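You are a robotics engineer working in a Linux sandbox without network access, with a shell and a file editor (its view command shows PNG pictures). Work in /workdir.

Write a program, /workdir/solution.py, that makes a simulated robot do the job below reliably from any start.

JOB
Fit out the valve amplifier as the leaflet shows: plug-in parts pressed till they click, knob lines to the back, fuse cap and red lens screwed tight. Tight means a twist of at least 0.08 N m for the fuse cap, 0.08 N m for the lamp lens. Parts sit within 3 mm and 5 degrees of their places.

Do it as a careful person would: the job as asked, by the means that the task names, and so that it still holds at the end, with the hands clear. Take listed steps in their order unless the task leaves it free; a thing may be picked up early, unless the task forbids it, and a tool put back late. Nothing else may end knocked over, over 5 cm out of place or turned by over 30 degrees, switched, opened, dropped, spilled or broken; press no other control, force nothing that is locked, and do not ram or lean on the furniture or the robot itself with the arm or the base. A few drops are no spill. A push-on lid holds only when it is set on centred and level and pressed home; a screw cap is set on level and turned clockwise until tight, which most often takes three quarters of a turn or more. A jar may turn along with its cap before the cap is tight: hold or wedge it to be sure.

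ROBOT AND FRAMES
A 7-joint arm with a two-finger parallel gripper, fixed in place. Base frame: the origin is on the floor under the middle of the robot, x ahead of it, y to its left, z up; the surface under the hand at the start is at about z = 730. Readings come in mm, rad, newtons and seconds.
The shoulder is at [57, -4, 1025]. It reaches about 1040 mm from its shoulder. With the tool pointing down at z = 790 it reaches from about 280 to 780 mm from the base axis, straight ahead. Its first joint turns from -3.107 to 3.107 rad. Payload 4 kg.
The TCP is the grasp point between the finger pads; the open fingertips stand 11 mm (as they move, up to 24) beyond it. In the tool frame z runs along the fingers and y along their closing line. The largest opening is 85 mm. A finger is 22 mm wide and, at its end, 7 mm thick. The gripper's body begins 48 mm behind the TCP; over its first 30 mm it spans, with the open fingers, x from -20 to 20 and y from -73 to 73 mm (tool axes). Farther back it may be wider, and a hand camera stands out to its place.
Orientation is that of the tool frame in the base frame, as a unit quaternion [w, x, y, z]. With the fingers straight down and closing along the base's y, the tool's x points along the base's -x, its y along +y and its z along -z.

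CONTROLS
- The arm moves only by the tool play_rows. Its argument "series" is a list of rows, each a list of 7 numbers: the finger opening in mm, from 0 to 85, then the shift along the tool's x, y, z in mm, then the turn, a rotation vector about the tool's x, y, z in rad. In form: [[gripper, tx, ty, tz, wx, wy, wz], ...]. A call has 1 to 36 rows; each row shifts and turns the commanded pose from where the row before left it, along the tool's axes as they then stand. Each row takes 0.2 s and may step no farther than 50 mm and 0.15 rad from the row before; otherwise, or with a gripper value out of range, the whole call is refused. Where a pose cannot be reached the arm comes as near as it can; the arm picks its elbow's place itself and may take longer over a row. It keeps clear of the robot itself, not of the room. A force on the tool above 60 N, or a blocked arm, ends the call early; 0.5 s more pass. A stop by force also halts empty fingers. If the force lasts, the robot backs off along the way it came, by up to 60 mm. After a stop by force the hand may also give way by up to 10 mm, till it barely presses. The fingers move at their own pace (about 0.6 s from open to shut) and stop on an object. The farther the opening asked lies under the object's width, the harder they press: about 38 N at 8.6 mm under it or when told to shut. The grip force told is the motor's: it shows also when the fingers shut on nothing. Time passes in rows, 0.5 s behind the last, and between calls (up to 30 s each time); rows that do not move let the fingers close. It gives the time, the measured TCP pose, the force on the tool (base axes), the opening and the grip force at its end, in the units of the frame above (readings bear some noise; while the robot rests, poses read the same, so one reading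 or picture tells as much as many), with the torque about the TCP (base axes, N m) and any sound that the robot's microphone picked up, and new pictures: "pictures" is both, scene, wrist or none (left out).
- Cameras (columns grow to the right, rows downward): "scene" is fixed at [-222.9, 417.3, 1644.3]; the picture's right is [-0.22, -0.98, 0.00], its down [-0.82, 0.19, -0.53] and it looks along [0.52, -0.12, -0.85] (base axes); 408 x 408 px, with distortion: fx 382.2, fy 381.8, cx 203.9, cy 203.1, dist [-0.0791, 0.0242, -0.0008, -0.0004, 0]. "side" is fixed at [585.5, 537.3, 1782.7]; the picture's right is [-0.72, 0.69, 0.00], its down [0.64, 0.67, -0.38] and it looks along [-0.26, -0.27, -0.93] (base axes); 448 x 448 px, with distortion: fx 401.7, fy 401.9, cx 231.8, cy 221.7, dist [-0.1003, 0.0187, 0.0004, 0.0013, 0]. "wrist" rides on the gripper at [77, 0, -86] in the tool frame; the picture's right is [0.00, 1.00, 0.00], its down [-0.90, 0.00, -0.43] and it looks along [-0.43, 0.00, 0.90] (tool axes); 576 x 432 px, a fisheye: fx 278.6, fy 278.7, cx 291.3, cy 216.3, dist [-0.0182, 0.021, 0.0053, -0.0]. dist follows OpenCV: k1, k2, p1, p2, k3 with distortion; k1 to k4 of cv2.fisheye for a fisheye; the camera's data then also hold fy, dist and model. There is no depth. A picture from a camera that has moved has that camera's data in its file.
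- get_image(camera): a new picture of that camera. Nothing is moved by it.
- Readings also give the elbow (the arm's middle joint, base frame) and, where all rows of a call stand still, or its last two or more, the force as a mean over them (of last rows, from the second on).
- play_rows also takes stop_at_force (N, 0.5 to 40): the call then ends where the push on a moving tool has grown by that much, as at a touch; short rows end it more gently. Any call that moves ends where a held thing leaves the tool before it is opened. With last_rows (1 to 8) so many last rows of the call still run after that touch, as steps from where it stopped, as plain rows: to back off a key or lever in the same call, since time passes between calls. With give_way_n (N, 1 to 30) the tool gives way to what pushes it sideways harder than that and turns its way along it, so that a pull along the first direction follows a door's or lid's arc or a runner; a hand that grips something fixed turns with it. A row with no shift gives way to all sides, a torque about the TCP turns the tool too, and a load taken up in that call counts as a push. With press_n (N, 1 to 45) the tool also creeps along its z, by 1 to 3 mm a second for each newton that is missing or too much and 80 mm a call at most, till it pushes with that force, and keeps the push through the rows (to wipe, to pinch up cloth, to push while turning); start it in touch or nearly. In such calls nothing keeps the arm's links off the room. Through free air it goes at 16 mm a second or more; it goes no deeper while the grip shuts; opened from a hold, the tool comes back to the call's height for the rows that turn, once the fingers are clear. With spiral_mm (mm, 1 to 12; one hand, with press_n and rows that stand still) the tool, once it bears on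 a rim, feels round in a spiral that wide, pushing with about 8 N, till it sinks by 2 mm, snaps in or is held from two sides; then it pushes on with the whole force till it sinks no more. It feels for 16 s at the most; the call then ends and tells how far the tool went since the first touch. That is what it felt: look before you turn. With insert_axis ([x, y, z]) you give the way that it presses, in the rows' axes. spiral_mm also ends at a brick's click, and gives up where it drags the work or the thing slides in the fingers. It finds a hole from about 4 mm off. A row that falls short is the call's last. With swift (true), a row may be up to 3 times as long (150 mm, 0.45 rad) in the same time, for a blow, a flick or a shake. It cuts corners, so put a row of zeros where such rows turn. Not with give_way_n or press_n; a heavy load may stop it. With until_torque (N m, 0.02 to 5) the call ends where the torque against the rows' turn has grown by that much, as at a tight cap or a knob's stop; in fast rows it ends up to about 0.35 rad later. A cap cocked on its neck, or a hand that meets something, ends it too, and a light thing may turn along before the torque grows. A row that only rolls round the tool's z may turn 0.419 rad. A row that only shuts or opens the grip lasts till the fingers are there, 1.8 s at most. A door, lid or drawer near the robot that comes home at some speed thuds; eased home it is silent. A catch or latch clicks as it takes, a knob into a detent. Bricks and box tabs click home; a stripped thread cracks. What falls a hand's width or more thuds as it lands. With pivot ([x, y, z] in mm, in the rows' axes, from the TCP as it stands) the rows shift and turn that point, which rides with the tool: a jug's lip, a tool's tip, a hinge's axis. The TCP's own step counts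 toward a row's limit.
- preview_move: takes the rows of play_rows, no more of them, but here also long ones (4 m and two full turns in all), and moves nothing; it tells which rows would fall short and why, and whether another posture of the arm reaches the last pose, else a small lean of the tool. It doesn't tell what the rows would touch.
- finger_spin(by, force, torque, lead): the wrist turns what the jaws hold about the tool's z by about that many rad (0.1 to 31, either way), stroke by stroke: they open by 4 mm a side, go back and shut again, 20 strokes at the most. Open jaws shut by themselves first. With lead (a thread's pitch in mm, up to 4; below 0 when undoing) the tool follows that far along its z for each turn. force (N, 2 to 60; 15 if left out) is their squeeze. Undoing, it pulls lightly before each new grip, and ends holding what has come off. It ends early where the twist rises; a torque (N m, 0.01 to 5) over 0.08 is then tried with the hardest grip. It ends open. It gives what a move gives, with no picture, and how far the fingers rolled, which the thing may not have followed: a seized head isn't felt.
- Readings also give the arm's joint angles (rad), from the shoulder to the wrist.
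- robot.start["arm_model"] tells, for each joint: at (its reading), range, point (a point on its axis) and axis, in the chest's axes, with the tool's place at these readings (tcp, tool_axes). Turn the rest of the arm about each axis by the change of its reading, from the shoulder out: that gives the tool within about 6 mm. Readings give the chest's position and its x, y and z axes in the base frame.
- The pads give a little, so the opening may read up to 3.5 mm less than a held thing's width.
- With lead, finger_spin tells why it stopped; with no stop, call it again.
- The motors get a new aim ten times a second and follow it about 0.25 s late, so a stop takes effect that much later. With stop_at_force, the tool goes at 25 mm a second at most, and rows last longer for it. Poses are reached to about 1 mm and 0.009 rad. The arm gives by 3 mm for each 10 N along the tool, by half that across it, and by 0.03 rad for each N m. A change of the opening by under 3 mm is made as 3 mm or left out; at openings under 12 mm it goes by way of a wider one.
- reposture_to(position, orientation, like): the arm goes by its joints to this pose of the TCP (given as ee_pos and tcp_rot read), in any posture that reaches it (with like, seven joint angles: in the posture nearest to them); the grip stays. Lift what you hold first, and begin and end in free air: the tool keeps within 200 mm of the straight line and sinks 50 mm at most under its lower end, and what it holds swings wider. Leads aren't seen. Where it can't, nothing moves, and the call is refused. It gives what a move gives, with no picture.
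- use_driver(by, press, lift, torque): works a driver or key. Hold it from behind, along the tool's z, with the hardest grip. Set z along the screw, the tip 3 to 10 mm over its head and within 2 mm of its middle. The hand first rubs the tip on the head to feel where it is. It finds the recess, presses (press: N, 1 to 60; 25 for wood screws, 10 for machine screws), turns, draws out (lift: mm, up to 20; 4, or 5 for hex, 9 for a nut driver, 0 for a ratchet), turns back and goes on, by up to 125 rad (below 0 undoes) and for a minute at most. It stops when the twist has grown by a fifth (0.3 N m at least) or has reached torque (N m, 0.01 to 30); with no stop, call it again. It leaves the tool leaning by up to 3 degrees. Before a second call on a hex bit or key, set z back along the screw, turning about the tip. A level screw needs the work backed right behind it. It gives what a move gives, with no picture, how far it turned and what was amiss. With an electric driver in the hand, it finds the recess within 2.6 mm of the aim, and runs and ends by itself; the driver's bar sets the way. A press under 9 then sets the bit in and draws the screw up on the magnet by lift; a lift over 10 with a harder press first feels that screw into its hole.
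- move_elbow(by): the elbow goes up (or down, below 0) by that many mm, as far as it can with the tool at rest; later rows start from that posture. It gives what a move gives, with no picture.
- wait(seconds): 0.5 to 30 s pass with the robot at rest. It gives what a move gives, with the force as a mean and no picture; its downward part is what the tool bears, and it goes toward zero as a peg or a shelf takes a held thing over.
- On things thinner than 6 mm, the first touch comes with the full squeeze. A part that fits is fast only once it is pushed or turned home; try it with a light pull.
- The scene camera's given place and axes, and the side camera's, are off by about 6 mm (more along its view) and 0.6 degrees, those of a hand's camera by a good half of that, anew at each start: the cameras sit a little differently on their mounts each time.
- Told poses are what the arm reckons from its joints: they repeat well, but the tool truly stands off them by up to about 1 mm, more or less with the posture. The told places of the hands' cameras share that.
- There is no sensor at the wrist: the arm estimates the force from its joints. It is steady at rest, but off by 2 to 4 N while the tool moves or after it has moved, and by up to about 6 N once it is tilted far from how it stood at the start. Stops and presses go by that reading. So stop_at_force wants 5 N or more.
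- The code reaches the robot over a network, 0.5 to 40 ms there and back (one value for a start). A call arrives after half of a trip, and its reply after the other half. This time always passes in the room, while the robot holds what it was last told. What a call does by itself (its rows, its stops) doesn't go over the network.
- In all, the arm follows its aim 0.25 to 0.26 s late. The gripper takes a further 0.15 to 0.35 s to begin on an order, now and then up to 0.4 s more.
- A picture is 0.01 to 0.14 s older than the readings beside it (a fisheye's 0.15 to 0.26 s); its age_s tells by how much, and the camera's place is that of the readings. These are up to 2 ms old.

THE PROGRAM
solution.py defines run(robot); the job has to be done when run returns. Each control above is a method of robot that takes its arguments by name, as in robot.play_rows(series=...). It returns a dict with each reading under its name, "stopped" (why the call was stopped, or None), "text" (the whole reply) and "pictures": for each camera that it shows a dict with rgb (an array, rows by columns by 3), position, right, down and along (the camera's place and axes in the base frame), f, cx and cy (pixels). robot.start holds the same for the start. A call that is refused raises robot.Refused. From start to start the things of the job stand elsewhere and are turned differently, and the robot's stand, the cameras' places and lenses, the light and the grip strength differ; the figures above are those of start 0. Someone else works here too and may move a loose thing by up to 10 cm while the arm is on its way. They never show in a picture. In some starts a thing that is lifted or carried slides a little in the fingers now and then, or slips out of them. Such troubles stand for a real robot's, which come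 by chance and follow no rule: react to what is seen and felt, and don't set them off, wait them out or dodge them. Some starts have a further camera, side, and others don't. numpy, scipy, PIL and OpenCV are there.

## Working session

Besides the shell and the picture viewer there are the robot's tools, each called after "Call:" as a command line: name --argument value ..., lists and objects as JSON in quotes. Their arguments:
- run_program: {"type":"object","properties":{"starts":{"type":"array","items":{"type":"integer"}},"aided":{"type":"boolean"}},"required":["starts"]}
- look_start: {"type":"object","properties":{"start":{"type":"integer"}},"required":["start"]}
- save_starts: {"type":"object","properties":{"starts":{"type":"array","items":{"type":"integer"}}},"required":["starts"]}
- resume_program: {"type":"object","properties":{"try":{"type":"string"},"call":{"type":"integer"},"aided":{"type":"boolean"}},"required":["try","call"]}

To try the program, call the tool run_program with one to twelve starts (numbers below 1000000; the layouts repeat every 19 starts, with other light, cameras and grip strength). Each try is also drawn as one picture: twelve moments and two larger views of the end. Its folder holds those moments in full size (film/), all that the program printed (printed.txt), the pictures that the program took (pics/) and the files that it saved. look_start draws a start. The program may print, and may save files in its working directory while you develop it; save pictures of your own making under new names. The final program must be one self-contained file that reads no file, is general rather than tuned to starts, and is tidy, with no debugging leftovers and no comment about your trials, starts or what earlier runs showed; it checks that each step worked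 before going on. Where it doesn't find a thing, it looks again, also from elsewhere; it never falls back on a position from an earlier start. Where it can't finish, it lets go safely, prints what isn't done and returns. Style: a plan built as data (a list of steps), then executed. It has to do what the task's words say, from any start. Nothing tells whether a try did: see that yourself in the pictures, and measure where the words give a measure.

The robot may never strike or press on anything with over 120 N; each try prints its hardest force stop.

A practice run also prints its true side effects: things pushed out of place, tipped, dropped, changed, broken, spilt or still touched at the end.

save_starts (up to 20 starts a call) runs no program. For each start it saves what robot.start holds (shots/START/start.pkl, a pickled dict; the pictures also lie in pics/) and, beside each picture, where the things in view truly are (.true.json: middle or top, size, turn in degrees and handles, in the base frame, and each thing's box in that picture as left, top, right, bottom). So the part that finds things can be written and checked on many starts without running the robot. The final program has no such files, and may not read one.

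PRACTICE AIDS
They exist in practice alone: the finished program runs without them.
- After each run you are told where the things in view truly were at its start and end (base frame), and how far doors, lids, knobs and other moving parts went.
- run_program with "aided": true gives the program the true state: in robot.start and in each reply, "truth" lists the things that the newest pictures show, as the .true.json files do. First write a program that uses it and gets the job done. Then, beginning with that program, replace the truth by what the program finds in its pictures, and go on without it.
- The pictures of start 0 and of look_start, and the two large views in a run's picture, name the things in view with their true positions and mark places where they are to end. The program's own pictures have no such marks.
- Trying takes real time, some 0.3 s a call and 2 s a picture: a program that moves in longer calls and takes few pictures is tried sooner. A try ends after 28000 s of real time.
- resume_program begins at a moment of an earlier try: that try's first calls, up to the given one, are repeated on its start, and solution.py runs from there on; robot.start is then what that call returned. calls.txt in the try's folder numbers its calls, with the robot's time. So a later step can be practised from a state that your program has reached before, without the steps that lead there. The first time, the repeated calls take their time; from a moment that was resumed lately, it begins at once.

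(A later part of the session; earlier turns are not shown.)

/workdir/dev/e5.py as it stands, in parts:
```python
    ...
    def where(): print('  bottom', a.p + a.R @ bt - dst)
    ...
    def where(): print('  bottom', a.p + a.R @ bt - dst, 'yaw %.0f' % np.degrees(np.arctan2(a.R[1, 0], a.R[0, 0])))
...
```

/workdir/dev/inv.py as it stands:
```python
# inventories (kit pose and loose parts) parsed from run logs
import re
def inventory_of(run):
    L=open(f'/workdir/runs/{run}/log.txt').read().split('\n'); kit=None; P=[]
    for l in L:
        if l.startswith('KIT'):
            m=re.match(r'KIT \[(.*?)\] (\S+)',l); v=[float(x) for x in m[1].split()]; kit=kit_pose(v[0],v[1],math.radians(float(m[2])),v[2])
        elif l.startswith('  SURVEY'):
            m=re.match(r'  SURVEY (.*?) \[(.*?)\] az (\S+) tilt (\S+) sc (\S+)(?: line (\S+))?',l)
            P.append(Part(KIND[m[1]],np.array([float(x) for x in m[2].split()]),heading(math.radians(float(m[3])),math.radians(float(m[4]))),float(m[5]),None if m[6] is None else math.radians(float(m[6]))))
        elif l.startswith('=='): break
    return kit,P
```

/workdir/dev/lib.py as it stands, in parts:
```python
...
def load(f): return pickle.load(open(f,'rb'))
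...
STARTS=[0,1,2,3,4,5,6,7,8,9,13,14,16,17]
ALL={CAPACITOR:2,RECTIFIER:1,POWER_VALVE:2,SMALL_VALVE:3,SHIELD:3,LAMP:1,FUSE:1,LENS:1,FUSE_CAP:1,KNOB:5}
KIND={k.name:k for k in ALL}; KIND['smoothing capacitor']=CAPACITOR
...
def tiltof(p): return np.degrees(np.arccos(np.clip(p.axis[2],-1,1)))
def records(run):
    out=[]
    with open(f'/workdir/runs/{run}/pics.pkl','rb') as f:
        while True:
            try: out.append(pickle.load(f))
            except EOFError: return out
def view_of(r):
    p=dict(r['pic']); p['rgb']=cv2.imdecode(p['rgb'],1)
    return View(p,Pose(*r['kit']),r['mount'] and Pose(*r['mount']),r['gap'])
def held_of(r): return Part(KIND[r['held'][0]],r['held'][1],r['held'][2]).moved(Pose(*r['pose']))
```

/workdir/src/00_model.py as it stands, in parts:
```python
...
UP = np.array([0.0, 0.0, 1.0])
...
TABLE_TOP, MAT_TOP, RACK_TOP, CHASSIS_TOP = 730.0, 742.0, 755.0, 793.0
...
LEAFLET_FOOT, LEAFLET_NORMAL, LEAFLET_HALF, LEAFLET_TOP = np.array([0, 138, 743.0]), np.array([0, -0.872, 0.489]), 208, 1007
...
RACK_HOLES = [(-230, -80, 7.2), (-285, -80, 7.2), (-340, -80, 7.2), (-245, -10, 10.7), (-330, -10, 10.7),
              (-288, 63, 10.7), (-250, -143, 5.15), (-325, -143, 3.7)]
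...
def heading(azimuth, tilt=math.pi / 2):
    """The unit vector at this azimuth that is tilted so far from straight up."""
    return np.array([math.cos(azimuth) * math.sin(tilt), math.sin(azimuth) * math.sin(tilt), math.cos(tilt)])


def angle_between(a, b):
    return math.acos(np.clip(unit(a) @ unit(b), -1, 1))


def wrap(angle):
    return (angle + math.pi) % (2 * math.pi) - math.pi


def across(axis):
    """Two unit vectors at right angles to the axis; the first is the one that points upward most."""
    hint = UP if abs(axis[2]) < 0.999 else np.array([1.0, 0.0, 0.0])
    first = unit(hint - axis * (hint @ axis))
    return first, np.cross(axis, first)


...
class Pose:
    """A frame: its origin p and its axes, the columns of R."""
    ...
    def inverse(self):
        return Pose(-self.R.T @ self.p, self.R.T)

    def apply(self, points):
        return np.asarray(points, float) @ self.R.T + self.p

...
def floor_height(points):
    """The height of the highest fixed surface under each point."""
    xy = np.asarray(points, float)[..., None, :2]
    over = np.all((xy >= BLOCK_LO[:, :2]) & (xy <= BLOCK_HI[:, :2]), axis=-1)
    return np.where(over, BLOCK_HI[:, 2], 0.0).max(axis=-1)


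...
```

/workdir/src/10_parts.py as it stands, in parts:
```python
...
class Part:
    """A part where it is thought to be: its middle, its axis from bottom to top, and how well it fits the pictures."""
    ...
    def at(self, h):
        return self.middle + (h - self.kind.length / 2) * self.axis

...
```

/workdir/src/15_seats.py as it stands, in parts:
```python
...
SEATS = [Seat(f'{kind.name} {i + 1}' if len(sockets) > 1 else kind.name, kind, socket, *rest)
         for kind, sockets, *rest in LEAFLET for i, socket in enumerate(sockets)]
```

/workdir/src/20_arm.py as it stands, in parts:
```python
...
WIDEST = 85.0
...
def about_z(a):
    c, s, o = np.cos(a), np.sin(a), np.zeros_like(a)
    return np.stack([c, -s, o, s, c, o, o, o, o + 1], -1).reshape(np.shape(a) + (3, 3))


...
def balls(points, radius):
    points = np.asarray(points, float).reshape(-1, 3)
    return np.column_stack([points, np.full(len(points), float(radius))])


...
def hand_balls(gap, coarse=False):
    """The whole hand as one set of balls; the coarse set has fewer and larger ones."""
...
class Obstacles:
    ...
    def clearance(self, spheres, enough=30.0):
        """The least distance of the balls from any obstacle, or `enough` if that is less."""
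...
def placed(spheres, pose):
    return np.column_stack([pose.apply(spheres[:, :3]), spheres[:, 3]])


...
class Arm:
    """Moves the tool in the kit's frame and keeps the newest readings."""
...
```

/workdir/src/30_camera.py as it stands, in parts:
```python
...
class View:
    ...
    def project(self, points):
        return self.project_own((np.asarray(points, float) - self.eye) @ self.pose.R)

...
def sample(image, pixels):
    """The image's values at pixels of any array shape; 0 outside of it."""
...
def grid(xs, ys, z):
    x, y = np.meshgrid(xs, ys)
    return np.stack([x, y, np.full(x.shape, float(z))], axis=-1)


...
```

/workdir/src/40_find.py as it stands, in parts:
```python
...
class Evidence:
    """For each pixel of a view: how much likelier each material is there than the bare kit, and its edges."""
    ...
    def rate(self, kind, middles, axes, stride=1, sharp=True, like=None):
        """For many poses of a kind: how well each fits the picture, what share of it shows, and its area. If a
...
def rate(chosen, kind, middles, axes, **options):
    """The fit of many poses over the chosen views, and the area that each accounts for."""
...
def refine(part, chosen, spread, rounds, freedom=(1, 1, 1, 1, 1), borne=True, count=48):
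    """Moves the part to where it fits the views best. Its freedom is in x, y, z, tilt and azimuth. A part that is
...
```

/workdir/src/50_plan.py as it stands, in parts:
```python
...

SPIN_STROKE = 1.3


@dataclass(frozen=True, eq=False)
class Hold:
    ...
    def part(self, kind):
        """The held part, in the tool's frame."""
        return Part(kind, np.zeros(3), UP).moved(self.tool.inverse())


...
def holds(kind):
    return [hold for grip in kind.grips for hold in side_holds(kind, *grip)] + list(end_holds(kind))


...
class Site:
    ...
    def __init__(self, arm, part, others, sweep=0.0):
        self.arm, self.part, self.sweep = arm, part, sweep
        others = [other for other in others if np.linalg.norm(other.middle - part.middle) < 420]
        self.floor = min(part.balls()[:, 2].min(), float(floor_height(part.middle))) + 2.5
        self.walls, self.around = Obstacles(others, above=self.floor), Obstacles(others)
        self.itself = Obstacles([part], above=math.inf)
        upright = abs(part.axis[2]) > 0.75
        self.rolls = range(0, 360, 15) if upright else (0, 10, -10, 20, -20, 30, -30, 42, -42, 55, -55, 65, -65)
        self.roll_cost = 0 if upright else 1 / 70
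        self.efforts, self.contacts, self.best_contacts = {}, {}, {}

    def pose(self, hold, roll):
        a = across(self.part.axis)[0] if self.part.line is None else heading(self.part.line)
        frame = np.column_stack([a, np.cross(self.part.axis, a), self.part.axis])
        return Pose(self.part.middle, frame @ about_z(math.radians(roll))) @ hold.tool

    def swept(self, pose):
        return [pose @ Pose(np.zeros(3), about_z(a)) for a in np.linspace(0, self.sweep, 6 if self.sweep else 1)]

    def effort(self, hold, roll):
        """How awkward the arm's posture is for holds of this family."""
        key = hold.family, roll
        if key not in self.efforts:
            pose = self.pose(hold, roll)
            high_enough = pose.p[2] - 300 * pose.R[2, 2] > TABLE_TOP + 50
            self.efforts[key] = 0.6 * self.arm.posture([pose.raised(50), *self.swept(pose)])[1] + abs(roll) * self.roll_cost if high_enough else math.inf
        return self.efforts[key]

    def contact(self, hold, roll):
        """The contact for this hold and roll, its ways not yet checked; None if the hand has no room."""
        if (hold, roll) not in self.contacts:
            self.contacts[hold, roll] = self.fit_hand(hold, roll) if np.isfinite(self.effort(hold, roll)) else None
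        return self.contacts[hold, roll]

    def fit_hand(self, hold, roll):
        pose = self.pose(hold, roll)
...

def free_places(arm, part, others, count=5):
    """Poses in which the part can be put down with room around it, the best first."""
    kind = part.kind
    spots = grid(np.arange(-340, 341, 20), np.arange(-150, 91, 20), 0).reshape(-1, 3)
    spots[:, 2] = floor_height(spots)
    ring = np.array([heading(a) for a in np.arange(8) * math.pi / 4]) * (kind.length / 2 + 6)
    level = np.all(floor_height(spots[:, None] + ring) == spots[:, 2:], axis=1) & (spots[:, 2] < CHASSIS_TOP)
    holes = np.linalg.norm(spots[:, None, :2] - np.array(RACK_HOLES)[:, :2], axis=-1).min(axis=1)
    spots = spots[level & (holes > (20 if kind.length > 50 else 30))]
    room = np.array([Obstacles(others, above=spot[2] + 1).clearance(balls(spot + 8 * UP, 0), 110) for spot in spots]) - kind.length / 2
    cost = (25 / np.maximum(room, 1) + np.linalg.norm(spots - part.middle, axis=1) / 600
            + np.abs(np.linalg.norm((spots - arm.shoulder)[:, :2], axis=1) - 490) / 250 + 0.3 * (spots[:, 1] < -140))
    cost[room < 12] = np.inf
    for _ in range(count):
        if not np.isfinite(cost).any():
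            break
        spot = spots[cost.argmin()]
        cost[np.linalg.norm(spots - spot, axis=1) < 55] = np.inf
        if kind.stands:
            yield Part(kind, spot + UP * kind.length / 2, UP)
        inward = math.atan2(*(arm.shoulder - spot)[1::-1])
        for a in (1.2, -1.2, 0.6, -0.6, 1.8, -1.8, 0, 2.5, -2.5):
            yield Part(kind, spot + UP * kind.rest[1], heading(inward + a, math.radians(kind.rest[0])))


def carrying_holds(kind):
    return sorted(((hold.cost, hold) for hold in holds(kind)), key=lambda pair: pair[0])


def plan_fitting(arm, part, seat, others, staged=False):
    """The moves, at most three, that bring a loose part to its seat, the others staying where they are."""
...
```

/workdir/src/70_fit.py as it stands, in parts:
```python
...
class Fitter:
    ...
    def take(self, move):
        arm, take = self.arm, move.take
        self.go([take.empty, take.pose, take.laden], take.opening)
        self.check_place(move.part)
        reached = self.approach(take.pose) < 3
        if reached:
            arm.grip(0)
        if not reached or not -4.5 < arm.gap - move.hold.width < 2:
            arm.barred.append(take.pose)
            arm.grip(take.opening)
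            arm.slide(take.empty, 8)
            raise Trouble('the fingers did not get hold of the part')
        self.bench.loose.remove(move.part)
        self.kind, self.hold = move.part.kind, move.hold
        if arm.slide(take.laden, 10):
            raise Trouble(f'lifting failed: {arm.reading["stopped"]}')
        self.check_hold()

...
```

```bash
cd /workdir; ls runs/019_start10 runs/019_start10/film | head -30; awk '/== control knob 1/,/== control knob 3/' runs/019_start10/log.txt | cut -c1-230 | head -70
```

```text
runs/019_start10:
calls.txt
film
film.png
log.txt
pics
pics.pkl
printed.txt
solution.py

runs/019_start10/film:
00_0s.png
01_93s.png
02_212s.png
03_348s.png
04_519s.png
05_726s.png
06_968s.png
07_1138s.png
08_1322s.png
09_1643s.png
10_1884s.png
11_2048s.png
== control knob 1 real 1892 cpu 174
    1766 play n1  [138.5 -11.1 888.8] F [ 0.6 -0.7 -1.7] gap 85.3  
    1775 repo n0  [ 264.5 -214.4  815.9] F [ 0.2  0.8 -1.2] gap 85.3  
    1780 repo n0  [ 221.3 -174.   815.6] F [0.8 0.4 0.5] gap 85.3  
    1788 repo n0  [ 213.9 -179.8  805.4] F [ 0.5 -0.8 -0.3] gap 85.3  
  INSPECT control knob [ 279.9 -155.2  751.5] az 0 tilt 0.0 sc 1.47 line 175.3 | true (array([ 0.4,  0.1, -0.2]), 0)
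  MOVE (0, 1) cost 2.2 open 38 38 held at [ 0.   0.  19.8] to control knob [-128.  -60.  805.] az 0 tilt 0.0 sc 0.00 line 90.0 hand az -180
    1791 play n1  [ 214.  -179.7  805.6] F [ 0.4 -1.   0. ] gap 37.4  
    1793 repo n0  [ 230.6 -176.3  821.7] F [ 1.1  0.8 -2.5] gap 37.4  
    1799 repo n0  [ 280.1 -155.3  801.5] F [ 1.7  0.6 -1.5] gap 37.4  
    1801 play n2 stop_at_force=12 [ 280.1 -155.   785.4] F [ 0.7 -1.7 -0.2] gap 37.4  
    1802 play n4 stop_at_force=10 [ 279.6 -155.8  770.6] F [-0.6 -1.3 -0.5] gap 37.4  
    1803 play n1 stop_at_force=10 [ 279.9 -154.6  771.9] F [ 0.1 -1.5 -1.4] gap 37.4  
    1805 play n1  [ 279.9 -154.6  771.9] F [ 0.2 -1.5 -2. ] gap 20.2  
    1806 play n3  [ 279.5 -155.3  795. ] F [ 0.9 -1.  -1.2] gap 20.2  
  HOLD true-believed (tool) [-0.1 -0.5 -0.1] tilt 0 / 0.1
    1808 repo n0  [ 275.  -157.9  833.6] F [-0.6 -1.  -1.5] gap 20.2  
    1812 repo n0  [  91.  -124.6  857.7] F [ 0.6  0.6 -2.4] gap 20.2  
    1816 repo n0  [-93.  -70.9 881.3] F [-0.2 -0.7 -0.5] gap 20.2  
    1817 repo n0  [-127.8  -59.5  848.8] F [ 0.1 -1.9 -2.1] gap 20.2  
  HOLD true-believed (tool) [-0.3 -0.1 -0.3] tilt 0 / 0.2
    1819 play n3 stop_at_force=10 [-127.9  -60.7  840.8] F [ 0.9 -0.8 -0.8] gap 20.2  
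    1820 play n1 stop_at_force=10 [-128.   -60.4  839.7] F [ 0.  -1.2 -1. ] gap 20.2  
    1823 play n10 press_n=18 [-127.6  -59.3  825.5] F [ 0.3 -2.1  0.5] gap 20.2 stopped in row 10: it sank and bears again, or is held from two sides; the commanded pose is now the measured one heard: snap
      TEXT heard: snap | stopped in row 10: it sank and bears again, or is held from two sides; the commanded pose is now the measured one
    1824 play n1  [-127.6  -59.3  825.5] F [ 0.3 -1.8 -0.2] gap 38.2  
    1826 play n3  [-127.5  -59.   855.5] F [ 0.5 -0.6 -2.4] gap 38.2  
  SEATED control knob 1 (array([0.2, 0.3, 0.3]), 0, -44.0)
== control knob 2 real 1933 cpu 176
    1828 play n1  [-127.6  -59.   855.4] F [ 0.6 -0.6 -2.4] gap 85.3  
    1830 repo n0  [-67.2 -98.3 861.1] F [-0.8 -0.1 -2.3] gap 85.3  
    1834 repo n0  [ 145.4 -211.7  815.5] F [ 0.3  0.3 -0.4] gap 85.3  
    1836 repo n0  [ 132.2 -206.   824.6] F [ 0.9 -0.9 -0.9] gap 85.3  
    1840 repo n0  [  92.9 -184.7  815.9] F [ 0.6 -1.3 -0.9] gap 85.3  
    1846 repo n0  [  81.1 -160.7  813.4] F [ 1.   0.8 -3.6] gap 85.3  
  INSPECT control knob [ 144.  -150.2  751.5] az 0 tilt 0.0 sc 1.45 line -30.5 | true (array([92.4, 20.6, -0.2]), 0)
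  MOVE (0, 1) cost 2.2 open 38 38 held at [ 0.   0.  19.8] to control knob [-78. -60. 805.] az 0 tilt 0.0 sc 0.00 line 90.0 hand az -180
    1849 play n1  [  81.1 -160.9  813.4] F [ 1.   0.9 -3.4] gap 38.5  
    1851 repo n0  [  84.1 -166.3  849.5] F [ 0.7 -1.6 -1.6] gap 38.5  
    1855 repo n0  [ 112.1 -153.7  844.5] F [-0.8 -1.1 -0.7] gap 38.5  
    1858 repo n0  [ 140.3 -168.   837.9] F [ 0.8  1.1 -1.3] gap 38.5  
    1859 repo n0  [ 143.4 -149.9  801. ] F [ 1.  -0.2 -0.8] gap 38.5  
  PLACE off [92.4 20.6 -0.2]
    1860 play n2 stop_at_force=12 [ 144.1 -150.6  786. ] F [0.  0.4 0.2] gap 38.5  
    1862 play n4 stop_at_force=10 [ 144.3 -149.9  770.9] F [ 0.4 -1.8  1.5] gap 38.5  
    1863 play n1 stop_at_force=10 [ 143.9 -150.2  771.7] F [ 0.3 -0.6 -1. ] gap 38.5  
    1864 play n1  [ 143.7 -150.5  771.6] F [-0.7  0.  -0.5] gap 20.2  
    1866 play n3  [ 143.9 -149.9  795.2] F [ 0.5 -1.2 -0.6] gap 20.2  
  HOLD true-believed (tool) [-3.1 94.5 24.3] tilt 0 / 0.3
    1867 repo n0  [ 141.7 -145.5  833.3] F [-0.4 -1.1 -1.7] gap 20.2  
    1870 repo n0  [  41.3 -109.4  860.8] F [ 0.9 -2.1 -1.5] gap 20.2  
    1873 repo n0  [-59.2 -70.7 887. ] F [ 0.1 -0.3 -2.4] gap 20.2  
    1874 repo n0  [-77.8 -60.2 854.4] F [-0.6 -1.2  0.4] gap 20.2  
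  HOLD true-believed (tool) [35.2 35.7 29.1] tilt 0 / 0.2
    1875 play n1 stop_at_force=12 [-78.5 -59.8 846.9] F [ 0.3 -1.6  0.4] gap 20.2  
    1876 play n2 stop_at_force=10 [-76.9 -60.2 839.9] F [ 0.5 -2.1 -0.7] gap 20.2  
    1877 play n1 stop_at_force=10 [-78.3 -59.7 840.6] F [ 0.3 -1.8 -1.1] gap 20.2  
    1882 play n10 press_n=18 [-77.4 -59.3 824.9] F [ 1.  -0.7 -1.1] gap 20.2 stopped in row 10: it sank and bears again, or is held from two sides; the commanded pose is now the measured one heard: snap
      TEXT heard: snap | stopped in row 10: it sank and bears again, or is held from two sides; the commanded pose is now the measured one
    1883 play n1  [-77.4 -59.3 824.9] F [ 0.5 -0.2 -1.8] gap 38.2  
    1884 play n3  [-77.5 -59.7 854.7] F [ 0.9 -0.9 -0.4] gap 38.2  
  SEATED control knob 2 (array([-49.8,   0.3,   0.3]), 0, -44.0)
== control knob 3 real 1974 cpu 177
```

```bash
cd /workdir; export OMP_NUM_THREADS=1; cat > /tmp/k.py <<'E'
exec(open('/workdir/dev/lib.py').read())
def line_direction(view, top, guess, reach):
    """The azimuth of the line on a knob's level top, from the line's own direction, and how well it stands out."""
    grey = view.rgb.mean(axis=2)
    xs, ys = np.arange(2.0 - reach, 8.1 + reach, 0.25), np.arange(-2.5 - reach, 2.6 + reach, 0.25)

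    def trace(azimuth):
        patch = sample(grey, view.project(top + grid(xs, ys, 0) @ about_z(azimuth).T))
        ridge = np.minimum(patch[6:-6] - patch[12:], patch[6:-6] - patch[:-12])
        bars = np.lib.stride_tricks.sliding_window_view(ridge, 25, axis=1)
        strength = (bars.mean(axis=2) - 0.5 * bars.std(axis=2))[4:-4]
        row, column = np.unravel_index(strength.argmax(), strength.shape)
        return strength.max(), patch[row + 4:row + 17, column:column + 25]

    azimuth = max(guess + np.radians(np.arange(-24, 25, 4)), key=lambda a: trace(a)[0])
    for _ in range(3):
        strength, bar = trace(azimuth)
        weight = np.maximum(bar - (0.7 * np.maximum(bar[0], bar[-1]) + 0.3 * bar.max(axis=0)), 0) + 1e-6
        azimuth += np.polyfit(np.arange(25), np.arange(13) @ weight / weight.sum(axis=0), 1)[0]
    return azimuth, strength, bar
K=load('data/knobs.pkl'); print(len(K))
ims=[]
for run in ('019_start5','019_start10','019_start14','019_start12'):
  RR=records(run)
  for r in RR:
    if not r['seat'].startswith('control'): continue
    v=view_of(r); kit=Pose(*r['kit']); ky=math.degrees(math.atan2(kit.R[1,0],kit.R[0,0]))
    T=[dict(t,k=kit.inverse().apply(t['centre'])) for t in r['truth'] or [] if t['name']=='control knob']
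    if r['tag']=='hold':
        p=held_of(r); t=[t for t in T if np.linalg.norm(t['k']-p.middle)<8]
        if not t or t[0]['tilt']>10: continue
        true=math.radians(t[0]['yaw']-ky+90)
        a,s,bar=line_direction(v,p.at(19),true+0.1,3)
        print(run,r['seat'],'hold err %.1f s %.0f true %.1f view %.0f'%(math.degrees(wrap(a-true)),s,math.degrees(wrap(true)),math.degrees(angle_between(UP,v.eye-p.middle))))
    elif r['tag']=='inspect':
        o=[]
        for t in T:
            if np.linalg.norm(t['k']-v.eye)<200 and t['tilt']<2 and sample(v.free,v.project(t['k'][None]))[0]>0.9:
                true=math.radians(t['yaw']-ky+90); a,s,bar=line_direction(v,t['k']+9.5*UP,true+0.1,1); o.append('%.1f/%.0f'%(math.degrees(wrap(a-true)),s))
        print(' '.join(o),end=' ; ')
print(T[0])
E
python /tmp/k.py | cut -c1-220
```

```text
48
0.3/63 -2.9/90 ; 0.5/110 1.1/75 ; -0.6/118 0.1/104 ; 0.3/62 -0.1/97 ; -0.3/108 -0.7/93 ; 0.2/68 0.0/131 ; 019_start5 control knob 2 hold err 0.2 s 75 true 50.0 view 36
019_start5 control knob 2 hold err -0.5 s 54 true 90.0 view 36
0.3/108 ; 0.3/69 ; 0.6/69 ; 019_start5 control knob 3 hold err 0.1 s 61 true 115.0 view 36
019_start5 control knob 3 hold err 0.6 s 46 true 90.0 view 36
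 ;  ;  ;  ;  ;  ; -0.4/107 ; 0.3/105 -0.2/95 -0.3/113 ; 0.9/98 0.6/114 ; 019_start10 control knob 1 hold err -0.7 s 94 true 177.0 view 36
019_start10 control knob 1 hold err -0.2 s 55 true 91.0 view 36
0.1/128 ;  ;  ; -0.1/67 ; 1.5/105 -0.3/107 ; -1.2/121 -1.2/108 ; 0.5/78 -0.3/102 ; 1.0/112 ; 0.2/116 -0.2/115 ; 019_start10 control knob 4 hold err 1.3 s 88 true 150.0 view 36
019_start10 control knob 4 hold err 0.2 s 41 true 94.0 view 36
1.0/117 ; 0.4/88 ; 0.2/111 ; 019_start10 control knob 5 hold err -0.2 s 46 true 116.0 view 36
019_start10 control knob 5 hold err 0.5 s 42 true 93.0 view 36
-0.1/90 1.5/115 ; 0.5/114 0.5/94 0.1/-18 ; -0.5/120 0.8/113 -0.1/102 ; 019_start14 control knob 1 hold err -0.3 s 101 true 50.8 view 37
019_start14 control knob 1 hold err 0.5 s 69 true 89.8 view 37
0.1/119 0.6/109 ; -0.4/93 0.5/102 ; 0.4/124 0.7/91 ; 019_start14 control knob 2 hold err 0.2 s 51 true 114.8 view 37
019_start14 control knob 2 hold err -0.1 s 51 true 92.8 view 37
0.3/31 ; -0.2/-0 ; 1.5/42 ; 1.3/110 ; 0.5/106 ; 0.4/121 ; 019_start14 control knob 4 hold err 0.5 s 104 true 149.8 view 38
019_start14 control knob 4 hold err -0.6 s 51 true 90.8 view 37
 ;  ;  ; -2.0/91 ; -1.6/114 ; -0.5/68 0.4/91 ; 0.1/72 0.3/107 ;  ; 1.5/-32 8.7/3 ; -0.1/127 -0.1/132 ;  ;  ; 0.3/104 -0.3/118 ; -0.0/88 ; 0.8/88 -0.7/110 ; 019_start12 control knob 4 hold err 0.5 s 49 true 114.9 view 34
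019_start12 control knob 4 hold err -0.4 s 45 true 92.9 view 34
0.9/90 ; 0.5/68 ; 0.7/108 ; {'name': 'control knob', 'centre': [514.0, 299.0, 805.0], 'size': [26.0, 26.0, 19.0], 'yaw': -42.0, 'tilt': 0, 'foot_top_z': [796.0, 815.0], 'k': array([ 21.99, -61.18, 804.96])}
```

```bash
cd /workdir; export OMP_NUM_THREADS=1; rm -rf data/src_bak3; cp -r src data/src_bak3
python - <<'E'
import re
s=open('src/50_plan.py').read()
a=s.index('def free_places'); b=s.index('def carrying_holds')
s=s[:a]+'''def free_places(arm, part, others, count=40):
    """Poses in which the part can be put down on level ground with room around it, the best first."""
    kind, cell, corner = part.kind, 4.0, np.array([-560.0, -224.0])
    cells = grid(np.arange(corner[0], 561, cell), np.arange(corner[1], 161, cell), 0)
    cells[..., 2] = height = floor_height(cells)
    uneven = cv2.dilate(height, np.ones((3, 3))) != cv2.erode(height, np.ones((3, 3)))
    for x, y, radius in RACK_HOLES:
        uneven |= np.hypot(cells[..., 0] - x, cells[..., 1] - y) < radius + 2
    taken = (height > RACK_TOP) | ((np.abs(cells[..., 0]) < LEAFLET_HALF) & (cells[..., 1] > LEAFLET_FOOT[1] - 10))
    for other in others:
        cv2.fillConvexPoly(taken.view(np.uint8), cv2.convexHull(np.rint((other.balls()[:, :2] - corner) / cell).astype(np.int32)), 1)
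    to_edge, to_thing = (cell * cv2.distanceTransform((~mask).astype(np.uint8), cv2.DIST_L2, 5) for mask in (uneven, taken))

    spots = cells[14:-8:3, 8:-8:3].reshape(-1, 3)
    inward = np.arctan2(*(arm.shoulder - spots)[:, 1::-1].T)
    remote = (np.linalg.norm(spots - part.middle, axis=1) / 600 + 0.3 * (spots[:, 1] < -140)
              + np.abs(np.linalg.norm((spots - arm.shoulder)[:, :2], axis=1) - 490) / 250)
    azimuths = [*np.arange(12) * math.pi / 6, *([None] if kind.stands else [])]
    cost = np.empty((len(azimuths), len(spots)))
    for row, azimuth in zip(cost, azimuths):
        line = np.zeros((1, 3)) if azimuth is None else np.outer(np.linspace(-0.5, 0.5, 7), heading(azimuth) * kind.length)
        edge, room = (sample(image, ((spots[:, None] + line)[..., :2] - corner) / cell).min(axis=1) for image in (to_edge, to_thing))
        room = np.minimum(room - kind.rest[1], 80)
        askew = 0 if azimuth is None else 0.1 + 0.2 * np.abs(np.abs(wrap(azimuth - inward)) - 1)
        row[:] = np.where((edge > (kind.rest[1] + 5 if azimuth is None else 12)) & (room > 14), 25 / np.maximum(room, 1) + remote + askew, np.inf)
    for _ in range(count):
        if not np.isfinite(cost).any():
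            break
        way, i = np.unravel_index(cost.argmin(), cost.shape)
        if azimuths[way] is None:
            yield Part(kind, spots[i] + UP * kind.length / 2, UP)
        else:
            yield Part(kind, spots[i] + UP * kind.rest[1], heading(azimuths[way], math.radians(kind.rest[0])))
        near = np.linalg.norm(spots - spots[i], axis=1) < 70
        cost[:, near] += 0.12
        cost[way, near] = np.inf


'''+s[b:]
open('src/50_plan.py','w').write(s)
E
cat > dev/tplan.py <<'E'
exec(open('/workdir/dev/lib.py').read()); exec(open('/workdir/dev/inv.py').read())
from multiprocessing import Pool
class R: start={}
def inventory(s):
    if not os.path.exists(f'data/f{s}.pkl'):
        run=[r for r in sorted(glob.glob(f'runs/*_start{s}/log.txt')) if 'SURVEY' in open(r).read()][-1].split('/')[1]
        kit,F=inventory_of(run)
    else:
        kit=Pose(*load(f'data/s{s}.pkl')['kit'])
        F=[Part(KIND[o[0]],o[1],o[2],o[3],line=np.random.default_rng(int(abs(o[1][0]*10))).uniform(0,6.28) if o[0]=='control knob' else None) for o in load(f'data/f{s}.pkl')]
    F=sorted(F,key=lambda p:-p.score)
    return kit,[p for k in ALL for p in [q for q in F if q.kind is k][:ALL[k]]]
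def desc(m): return '%s/%.1f'%(m.hold.family[0] if m.hold.family[0]=='ends' else m.hold.family[0]*m.hold.family[1],m.cost)
def one(s):
    arm=Arm(R); arm.kit,loose=inventory(s); done=[]; out='%d:'%s; T=time.time()
    for seat in SEATS:
        t0=time.time(); c=[p for p in loose if p.kind is seat.kind]
        if not c: out+=' | none'; done.append(seat.part); continue
        for p in c:
            mv=plan_fitting(arm,p,seat,[q for q in loose if q is not p]+done)
            if mv: break
        if not mv or len(mv)>1 or mv[0].cost>6.5 or time.time()-t0>4:
          out+=' | '+seat.kind.name.split()[0][:4]+seat.kind.name.split()[-1][:2]+' '+('>'.join(desc(m) for m in mv) if mv else 'FAIL %d,%d,%d t%d'%(*p.middle,tiltof(p)))+(' (%ds)'%(time.time()-t0) if time.time()-t0>4 else '')
        loose.remove(p); done.append(seat.part)
    return out+' T%d'%(time.time()-T)
if __name__=='__main__':
    [holds(k) for k in ALL]
    with Pool(2) as P:
        for o in P.imap(one,[int(a) for a in sys.argv[1:]] or STARTS+[10,12,15]): print(o,flush=True)
E
timeout 570 python dev/tplan.py 12 10 15 5
```

```text
12: | capaca 105/2.5>36/3.2 (13s) | rectva 105/3.3>48/4.2 (5s) | smalva -81/4.3 (6s) | fusefu 0/3.2 (4s) | lample -63/2.7>0/2.5 (6s) T45
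10: | smalva -81/5.4 (6s) | smalva -81/5.3 (5s) | smalva -81/5.4 (15s) | valvsh -63/5.6 (7s) | valvsh 48/6.4 (16s) | pilola 105/3.6>30/4.3 | fusefu 0/3.2 (4s) T67
15: | capaca 105/2.4>30/3.6 (4s) | smalva 36/4.9 (7s) | valvsh 48/4.3 (9s) | valvsh -72/2.6>30/3.5 (23s) | pilola -72/3.4>30/4.1 (14s) | fusefu 0/3.2 (4s) | lample -63/2.7>0/2.5 T75
5: | capaca -72/4.3 (5s) | smalva -81/4.0 (8s) | smalva -81/4.7 (5s) | smalva -72/4.9 (22s) | pilola FAIL -386,-91,736 t94 | fusefu 0/3.2 (4s) | fuseca 120/3.2>-63/3.1>0/2.8 (4s) T61
```

```bash
cd /workdir; export OMP_NUM_THREADS=1; cat > /tmp/p.py <<'E'
__name__='x'
exec(open('/workdir/dev/tplan.py').read())
import cProfile,pstats
t=time.time(); print([(k.name,len(holds(k))) for k in ALL],time.time()-t)
pr=cProfile.Profile(); pr.enable(); print(one(10)); pr.disable()
pstats.Stats(pr).sort_stats('cumtime').print_stats(22)
E
python /tmp/p.py | cut -c1-150 | grep -v "^$" | head -34
```

```text
[('capacitor', 2120), ('rectifier valve', 979), ('power valve', 2504), ('small valve', 2106), ('valve shield', 3042), ('pilot lamp', 1224), ('fuse', 2
10: | smalva -81/5.4 (8s) | smalva -81/5.3 (7s) | smalva -81/5.4 (19s) | valvsh -63/5.6 (9s) | valvsh 48/6.4 (22s) | pilola 105/3.6>30/4.3 (4s) | fuse
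         65967970 function calls (65743102 primitive calls) in 92.552 seconds
   Ordered by: cumulative time
   List reduced from 353 to 22 due to restriction <22>
   ncalls  tottime  percall  cumtime  percall filename:lineno(function)
        1    0.013    0.013   92.575   92.575 <string>:14(one)
       20    0.002    0.000   92.559    4.628 /workdir/src/50_plan.py:238(plan_fitting)
       22    0.076    0.003   91.711    4.169 /workdir/src/50_plan.py:173(plan_move)
    15161    0.233    0.000   89.463    0.006 /workdir/src/50_plan.py:128(best_contact)
   112084    0.363    0.000   84.976    0.001 /workdir/src/50_plan.py:104(contact)
   112084    0.737    0.000   84.345    0.001 /workdir/src/50_plan.py:110(fit_hand)
   107978   31.038    0.000   64.789    0.001 /workdir/src/20_arm.py:145(clearance)
  1477725   10.417    0.000   17.853    0.000 /workdir/src/20_arm.py:155(near)
   118975    0.781    0.000   16.621    0.000 /workdir/src/50_plan.py:87(pose)
  3617880   14.407    0.000   14.407    0.000 {method 'reduce' of 'numpy.ufunc' objects}
  1261769    0.526    0.000    9.474    0.000 {method 'sum' of 'numpy.ndarray' objects}
1609352/1449087    0.357    0.000    8.016    0.000 {built-in method builtins.min}
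   128690    0.611    0.000    7.721    0.000 /workdir/src/00_model.py:89(across)
    34573    0.053    0.000    6.278    0.000 /workdir/src/50_plan.py:120(<genexpr>)
   489751    0.280    0.000    5.348    0.000 /workdir/src/50_plan.py:95(effort)
757367/693149    0.371    0.000    5.107    0.000 {built-in method builtins.sorted}
   228240    0.065    0.000    4.742    0.000 /workdir/src/50_plan.py:131(<lambda>)
```

```bash
cd /workdir; export OMP_NUM_THREADS=1; python - <<'E'
s=open('src/50_plan.py').read()
s=s.replace('''        self.efforts, self.contacts, self.best_contacts = {}, {}, {}

    def pose(self, hold, roll):
        a = across(self.part.axis)[0] if self.part.line is None else heading(self.part.line)
        frame = np.column_stack([a, np.cross(self.part.axis, a), self.part.axis])
        return Pose(self.part.middle, frame @ about_z(math.radians(roll))) @ hold.tool
''','''        first = across(part.axis)[0] if part.line is None else heading(part.line)
        frame = np.column_stack([first, np.cross(part.axis, first), part.axis])
        self.frames = {roll: Pose(part.middle, frame @ about_z(math.radians(roll))) for roll in self.rolls}
        self.efforts, self.contacts, self.best_contacts = {}, {}, {}
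        self.clashes = collections.defaultdict(list)  # places of the hand, and how far around them it cannot be

    def pose(self, hold, roll):
        return self.frames[roll] @ hold.tool
''')
s=s.replace('''        pose = self.pose(hold, roll)
        shut = placed(hand_balls(round(hold.width)), pose)
        lowest = (shut[:, 2] - shut[:, 3]).min() - self.floor + 2.5
        if lowest < -30 or (lowest < 1 and self.floor < TABLE_TOP + 5 and self.part.middle[1] > -200):
            return None
        ground = self.around.clearance(shut, 5)
        options = []
        for extra in (12, 9) if self.sweep else (18, 12, 8, 5) if ground > 0.9 else ():
            opening = min(max(hold.width + extra, 16), WIDEST)
            room = min(self.walls.clearance(placed(hand_balls(round(opening)), p), 8) for p in self.swept(pose))
            if room > 0.9 and ground > 0.9:
''','''        clashes = self.clashes[hold.family, hold.width, roll]
        if any(math.dist(hold.tool.p, place) < depth for place, depth in clashes):
            return None
        pose = self.pose(hold, roll)
        ground = self.around.clearance(placed(hand_balls(round(hold.width)), pose), 5)
        if ground < LEAST_ROOM:
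            clashes.append((hold.tool.p.tolist(), LEAST_ROOM - ground))
            return None
        options = []
        for extra in (12, 9) if self.sweep else (18, 12, 8, 5):
            opening = min(max(hold.width + extra, 16), WIDEST)
            room = min(self.walls.clearance(placed(hand_balls(round(opening)), p), 8) for p in self.swept(pose))
            if room > LEAST_ROOM:
''')
s=s.replace("SPIN_STROKE = 1.3\n","SPIN_STROKE = 1.3\nLEAST_ROOM = 0.9\n")
open('src/50_plan.py','w').write(s)
E
timeout 570 python dev/tplan.py
```

```text
0: | capaca 105/2.8>36/3.2 | poweva 105/2.7>42/3.6 | poweva FAIL -182,5,758 t91 | valvsh -72/2.2>30/3.5 (7s) | lample 63/2.6>0/2.5 T27
1: | pilola 105/3.5>48/4.8 | lample -72/2.7>0/2.5 T17
2: | pilola 105/3.4>48/4.8 | lample 72/2.5>0/2.5 T13
3: | capaca -81/2.9>36/3.0 T10
4: | poweva FAIL -183,16,758 t91 | smalva ends/3.9>30/3.2 T11
5: | pilola FAIL -386,-91,736 t94 | fuseca 120/3.2>-63/3.1>0/2.8 T16
6: | smalva ends/3.9>30/3.2 T12
7: | capaca 81/2.4>36/3.0 | capaca 81/2.4>36/3.0 T15
8: T10
9: | capaca -105/3.2>36/3.2 | pilola 105/3.6>30/4.2 | lample -72/2.7>0/2.5 T13
13: | smalva ends/4.2>30/3.2 | smalva 105/4.0>36/3.6 | valvsh -90/2.8>42/3.5 (4s) | lample 72/2.7>0/2.5 T19
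14: | capaca ends/4.1>36/3.2 | capaca -90/3.3>36/3.1 | smalva 81/5.7>36/3.5 | pilola -136/4.6>30/4.1 | lample -81/3.2>0/2.5 T15
16: | capaca 120/2.1>36/3.5 | fuseca -72/3.2>0/2.8 T17
17: | capaca 105/2.0>36/3.2 | valvsh 120/2.6>42/3.5 (4s) T16
10: | valvsh 48/6.4 (4s) | pilola 105/3.6>30/4.3 T18
12: | capaca 105/2.5>36/3.2 | rectva 105/3.3>48/4.2 | lample 63/2.7>0/2.5 T13
15: | capaca 105/2.4>30/3.6 | valvsh -72/2.6>30/3.5 (4s) | pilola -72/3.4>30/4.1 | lample 63/2.7>0/2.5 T21
```

```bash
cd /workdir; export OMP_NUM_THREADS=1; cat > /tmp/c.py <<'E'
exec(open('/workdir/dev/lib.py').read())
rng=np.random.default_rng(0); out=collections.defaultdict(list)
for run in ('019_start5','019_start10','019_start14','019_start12'):
  for r in records(run):
    if r['tag']!='take' and r['tag']!='check_place': continue
    if not r['held']: continue
    v=view_of(r); p=Part(KIND[r['held'][0]],r['held'][1],r['held'][2]); e=Evidence(v); ch=[(e,1.0)]
    f,share,_=e.rate(p.kind,p.middle[None],p.axis[None])
    q=refine(p,ch,0.8,3,(1,1,0,0,0),borne=False,count=30)
    offs=[]
    for d in (8,15,40):
        a=rng.uniform(0,6.28); pp=replace(p,middle=p.middle+d*heading(a)); qq=refine(pp,ch,0.8,3,(1,1,0,0,0),borne=False,count=30); offs.append(qq.score)
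    out[p.kind.name].append('%.2f(%.1f,%.1f)%s'%(q.score,share[0],np.linalg.norm(q.middle-p.middle),'/'.join('%.1f'%o for o in offs)))
for k,o in out.items(): print(k,' '.join(o))
E
python /tmp/c.py
```

```text
capacitor 1.06(1.0,0.4)0.4/0.1/-0.7 1.17(1.0,0.5)0.6/0.3/-0.7 0.92(1.0,0.6)0.5/0.0/-0.4 1.25(1.0,1.1)0.6/0.3/-0.3 1.22(1.0,0.5)1.0/0.4/-0.6 1.36(1.0,0.7)0.9/0.4/-0.4 1.20(1.0,0.7)0.6/0.4/-0.9 1.26(1.0,0.4)0.8/0.4/-0.2 1.26(0.8,1.0)0.6/0.5/0.2 1.30(1.0,1.3)0.9/0.6/-0.9 1.35(1.0,0.3)0.7/0.5/-0.5
rectifier valve 0.87(1.0,1.3)0.2/-0.1/-0.6 0.81(1.0,0.5)0.5/0.2/-0.9 0.62(1.0,1.0)0.1/0.3/-0.3
power valve 0.88(0.7,0.6)0.5/0.2/0.2 0.75(0.6,0.4)0.3/-0.1/0.0 0.82(0.6,1.4)0.6/0.2/0.1 0.83(0.6,1.1)0.5/0.1/-0.3 0.47(1.0,0.8)0.2/-0.2/-0.7 0.57(1.0,0.6)0.5/0.1/0.1 0.50(1.0,0.9)0.4/-0.1/-0.8 0.52(1.0,0.4)0.2/0.1/-0.6
small valve 0.91(1.0,0.5)0.1/0.4/-0.8 0.81(1.0,1.0)0.5/0.2/-0.7 0.45(1.0,0.8)0.0/-0.6/-0.8 0.55(1.0,0.9)0.3/-0.3/-0.8 0.66(1.0,1.4)0.5/-0.2/-0.5 0.63(1.0,0.8)0.4/0.1/-0.5 0.68(1.0,0.2)0.4/0.3/-0.3 0.98(1.0,0.6)0.5/-0.4/-0.5 0.88(1.0,0.6)0.4/-0.2/-0.7 0.88(1.0,0.6)0.5/0.1/-0.8 1.02(1.0,1.3)0.6/0.3/-0.2 0.96(1.0,0.7)0.3/0.1/-0.2 0.62(1.0,1.1)0.1/-0.2/0.0 0.47(1.0,0.7)0.3/-0.1/0.0
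valve shield 1.12(0.9,0.7)0.6/0.6/-0.3 0.55(1.0,2.6)0.2/-0.0/-0.7 0.34(1.0,0.9)-0.1/-0.4/-0.5 1.13(0.8,0.8)0.6/0.6/-0.4 1.16(1.0,0.7)0.8/0.3/-0.2 0.97(0.9,0.3)0.7/0.3/-0.5 1.29(1.0,0.9)0.6/0.2/-0.6 0.93(0.9,0.7)0.7/0.0/0.1 0.28(1.0,0.3)0.0/0.1/-0.5 1.26(1.0,0.8)0.7/0.8/-0.5 0.72(0.7,0.8)0.4/-0.1/-0.3 0.10(1.0,1.9)-0.2/-0.3/-0.6 0.96(0.9,1.3)0.6/0.0/0.0 1.16(0.9,0.2)0.4/0.5/-0.1
pilot lamp 0.79(1.0,0.8)0.1/-0.3/0.1 0.94(1.0,0.6)0.3/-0.2/-0.4 0.90(1.0,0.3)0.1/-0.5/0.0 0.93(1.0,0.7)0.1/-0.6/-0.3 0.96(1.0,0.4)0.1/-0.4/0.0 0.86(1.0,1.0)0.2/-0.3/-0.7 0.96(1.0,0.8)-0.2/-0.4/-0.3
fuse 0.46(0.6,1.8)-0.2/-0.1/0.0 0.47(0.6,0.4)-0.0/0.1/-0.3 0.43(0.6,0.2)-0.4/-0.3/-0.4 0.50(0.6,1.0)0.0/-0.0/-0.2
lamp lens 1.24(1.0,1.2)0.5/-0.3/-0.4 1.18(1.0,1.3)0.3/0.5/-0.8 1.16(1.0,1.2)0.6/0.4/-0.7 1.20(1.0,1.1)0.4/-0.2/-0.8 1.12(1.0,0.5)0.7/-0.0/-0.8 1.22(1.0,1.6)0.4/-0.3/-0.8
fuse cap 1.03(1.0,0.5)0.4/-0.0/-0.2 1.15(1.0,0.4)0.3/0.1/-0.8 1.11(1.0,0.2)0.4/-0.3/-0.8 1.09(1.0,0.8)0.5/-0.1/-0.8 1.17(1.0,0.2)0.5/-0.4/0.1 1.14(1.0,1.1)0.4/-0.2/-0.8
control knob 1.23(1.0,0.7)0.5/-0.1/-0.8 1.24(1.0,0.6)0.6/-0.1/-0.8 1.29(1.0,0.9)0.4/-0.0/-0.1 1.18(1.0,0.5)0.3/0.3/-0.8 1.14(1.0,0.5)0.5/0.1/-0.7 1.05(1.0,0.7)0.5/-0.1/-0.9 1.19(1.0,0.8)0.3/-0.2/-0.8 1.24(1.0,0.3)0.5/-0.1/-0.8 1.18(1.0,0.2)0.5/-0.2/-0.8 1.29(1.0,0.6)0.6/-0.2/-0.9 1.21(1.0,0.2)0.6/0.0/-0.8 1.31(1.0,0.7)0.4/-0.1/-0.8 1.22(1.0,0.3)0.6/-0.2/-0.8 1.19(1.0,0.7)0.4/-0.2/-0.8 1.09(1.0,0.7)0.5/0.2/-0.7 1.17(1.0,0.7)0.5/-0.1/0.0 1.20(1.0,0.8)0.4/0.1/-0.7 1.18(1.0,0.0)0.5/-0.1/-0.8 1.28(1.0,0.4)0.5/0.1/-0.0
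```

```bash
cd /workdir; awk '/== lamp lens/,/== control knob 1/' runs/019_start10/log.txt | cut -c1-250 | grep -v "repo\|play n1 " | sed -n '1,12p;20,34p;44,60p' ; grep -h "heard" runs/019_start*/log.txt | grep -o "heard: [a-z ,]*" | sort | uniq -c; grep -rh "rolled" runs/0*/printed.txt runs/0*/calls.txt | cut -c1-400 | sort -u | head -8
```

```text
== lamp lens real 1556 cpu 169
  INSPECT lamp lens [ 340.4 -136.9  757. ] az 0 tilt 0.0 sc 1.22 | true (array([-0.7,  0.2,  0.3]), 0)
  MOVE (0, 1) cost 2.5 open 41 35 held at [ 0.   0.  11.2] to lamp lens [132. -68. 813.] az 0 tilt 0.0 sc 0.00 hand az -180
    1360 play n2 stop_at_force=12 [ 340.2 -136.7  782.8] F [ 1.4 -1.9 -0.8] gap 40.7  
    1361 play n4 stop_at_force=10 [ 339.9 -137.2  767.4] F [ 0.6  1.  -0.9] gap 40.7  
    1365 play n3  [ 340.1 -137.5  792.1] F [-1.   0.4 -2.1] gap 22.7  
  HOLD true-believed (tool) [-1.1 -0.2  0.6] tilt 0 / 0.1
  HOLD true-believed (tool) [-1.  -0.1 -0.1] tilt 0 / 0.1
    1374 play n3 stop_at_force=10 [131.9 -67.3 849.6] F [-0.8  0.1 -2.6] gap 22.7  
    1394 play n10 press_n=6 [132.  -67.  827.6] F [-0.2  0.6  1.8] gap 22.7  
      TEXT chest axes: [[1.0, 0.0, 0.0001], [0.0, 1.0, 0.0], [-0.0001, 0.0, 1.0]]
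    1401 fing n0 by=1.3 [133.6 -68.4 825.6] F [ 0.2 -1.  -1.4] gap 34.9  
    1442 fing n0 by=1.3 [132.4 -68.1 825.2] F [-1.6 -0.2 -1.3] gap 34.6  
    1445 play n11  [132.4 -68.3 825.3] F [-1.2 -0.4 -0.3] gap 34.6  
    1452 fing n0 by=1.3 [132.3 -68.  825.2] F [ 0.7 -1.3 -2.6] gap 34.6  
    1455 play n11  [132.5 -67.6 824.5] F [ 0.3 -0.3 -1. ] gap 34.6  
    1463 fing n0 by=1.3 [132.2 -68.3 824.6] F [-0.3 -0.1 -0.7] gap 34.9  
    1466 play n11  [132.  -67.9 824.6] F [ 0.3 -0.1 -1. ] gap 34.9  
    1473 fing n0 by=1.3 [132.5 -67.9 824.8] F [ 0.4 -0.4 -1.3] gap 34.6  
    1476 play n11  [132.3 -68.1 824.5] F [-0.2  0.  -0.4] gap 34.6  
    1484 fing n0 by=1.3 [132.5 -67.7 824.4] F [ 1.1  0.  -1. ] gap 34.6  
    1487 play n11  [132.2 -67.5 824.7] F [ 1.2 -0.3 -2.1] gap 34.6  
    1494 fing n0 by=1.3 [132.7 -67.4 824.5] F [ 0.6 -0.6 -2.2] gap 34.9  
    1497 play n11  [132.8 -67.9 824.4] F [ 0.3  0.6 -1.3] gap 34.6  
    1504 fing n0 by=1.3 [132.3 -68.  824.2] F [ 0.4  0.5 -2. ] gap 34.6  
    1507 play n11  [133.2 -67.8 823.8] F [ 2.  -0.2 -3.1] gap 34.6  
    1515 fing n0 by=1.3 [132.7 -67.8 823.4] F [ 1.  -0.2 -0.3] gap 34.6  
  INSPECT fuse cap [392.5 -56.7 741. ] az 0 tilt 0.0 sc 1.27 | true (array([ 0.1, -0. ,  0.3]), 0)
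  MOVE (0, 1) cost 3.5 open 40 34 held at [ 0.   0.  27.2] to fuse cap [138. -12. 818.] az 0 tilt 0.0 sc 0.00 hand az -180
    1587 play n4 stop_at_force=10 [392.3 -56.8 767.8] F [-0.3 -0.7 -0.9] gap 40.0  
    1591 play n3  [392.7 -56.  798.6] F [ 0.6 -0.6 -1.2] gap 21.6  
  HOLD true-believed (tool) [ 0.7 -0.   0.1] tilt 1 / 0.1
  HOLD true-believed (tool) [ 1.  -0.4 -0. ] tilt 0 / 0.1
    1595 play n2 stop_at_force=12 [138.9 -12.2 872.8] F [-0.2  0.4  0. ] gap 21.6  
    1596 play n2 stop_at_force=10 [137.5 -11.8 867.6] F [ 1.3  0.4 -0.8] gap 21.6  
    1604 play n10 press_n=6 [137.3 -12.1 848.3] F [0.4 0.6 0.2] gap 21.6 stopped in row 10: it sank and bears again, or is held from two sides; the commanded pose is now the measured one 
      TEXT stopped in row 10: it sank and bears again, or is held from two sides; the commanded pose is now the measured one
    1611 fing n0 by=1.3 [137.7 -11.7 847.5] F [-1.1 -0.4 -0.8] gap 32.8  
    1614 play n11  [138.  -11.9 848. ] F [-0.1  0.6 -2.4] gap 32.8  
    1622 fing n0 by=1.3 [138.2 -11.5 847.9] F [-1.  -0.4 -1.6] gap 32.4  
    1625 play n11  [138.3 -11.6 848. ] F [-0.1 -2.1 -0.8] gap 32.4  
    1632 fing n0 by=1.3 [138.5 -12.  847.9] F [ 1.7  0.1 -0.7] gap 32.8  
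    1635 play n11  [138.5 -11.1 847.8] F [-0.6  0.1 -2.2] gap 32.8  
    1643 fing n0 by=1.3 [138.2 -11.6 847.8] F [ 1.1 -1.2 -1.1] gap 32.8  
     78 heard: snap
     54 heard: snap 
t: 110.5 | mean force: [-0.3, 1.25, 0.87] | moment: [-0.22, -0.09, 0.05] | finger_gap: 34.4 | fingers rolled: 1.676 | strokes: 3 | stopped: the twist at the wrist rose to the torque asked for
t: 122.5 | mean force: [0.29, -1.32, 1.56] | moment: [0.3, -0.04, 0.12] | finger_gap: 34.7 | fingers rolled: 0.035 | strokes: 2 | stopped: the twist at the wrist rose to the torque asked for
t: 151.8 | mean force: [-0.41, -0.55, 1.11] | moment: [0.07, -0.06, 0.11] | finger_gap: 32.9 | fingers rolled: 1.501 | strokes: 2
t: 162.4 | mean force: [-0.12, 0.49, 0.58] | moment: [-0.01, -0.11, 0.06] | finger_gap: 32.9 | fingers rolled: 1.501 | strokes: 2
t: 172.6 | mean force: [-1.05, -0.15, 1.45] | moment: [-0.02, -0.18, 0.11] | finger_gap: 32.9 | fingers rolled: 1.501 | strokes: 2
t: 182.8 | mean force: [0.72, 0.91, 0.57] | moment: [-0.12, -0.01, 0.06] | finger_gap: 32.9 | fingers rolled: 1.501 | strokes: 2
t: 193.0 | mean force: [-0.68, -0.62, 0.88] | moment: [0.16, -0.25, 0.0] | finger_gap: 32.5 | fingers rolled: 1.501 | strokes: 2
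t: 203.3 | mean force: [-1.29, -0.37, 0.65] | moment: [0.2, -0.26, 0.13] | finger_gap: 32.9 | fingers rolled: 1.501 | strokes: 2
```

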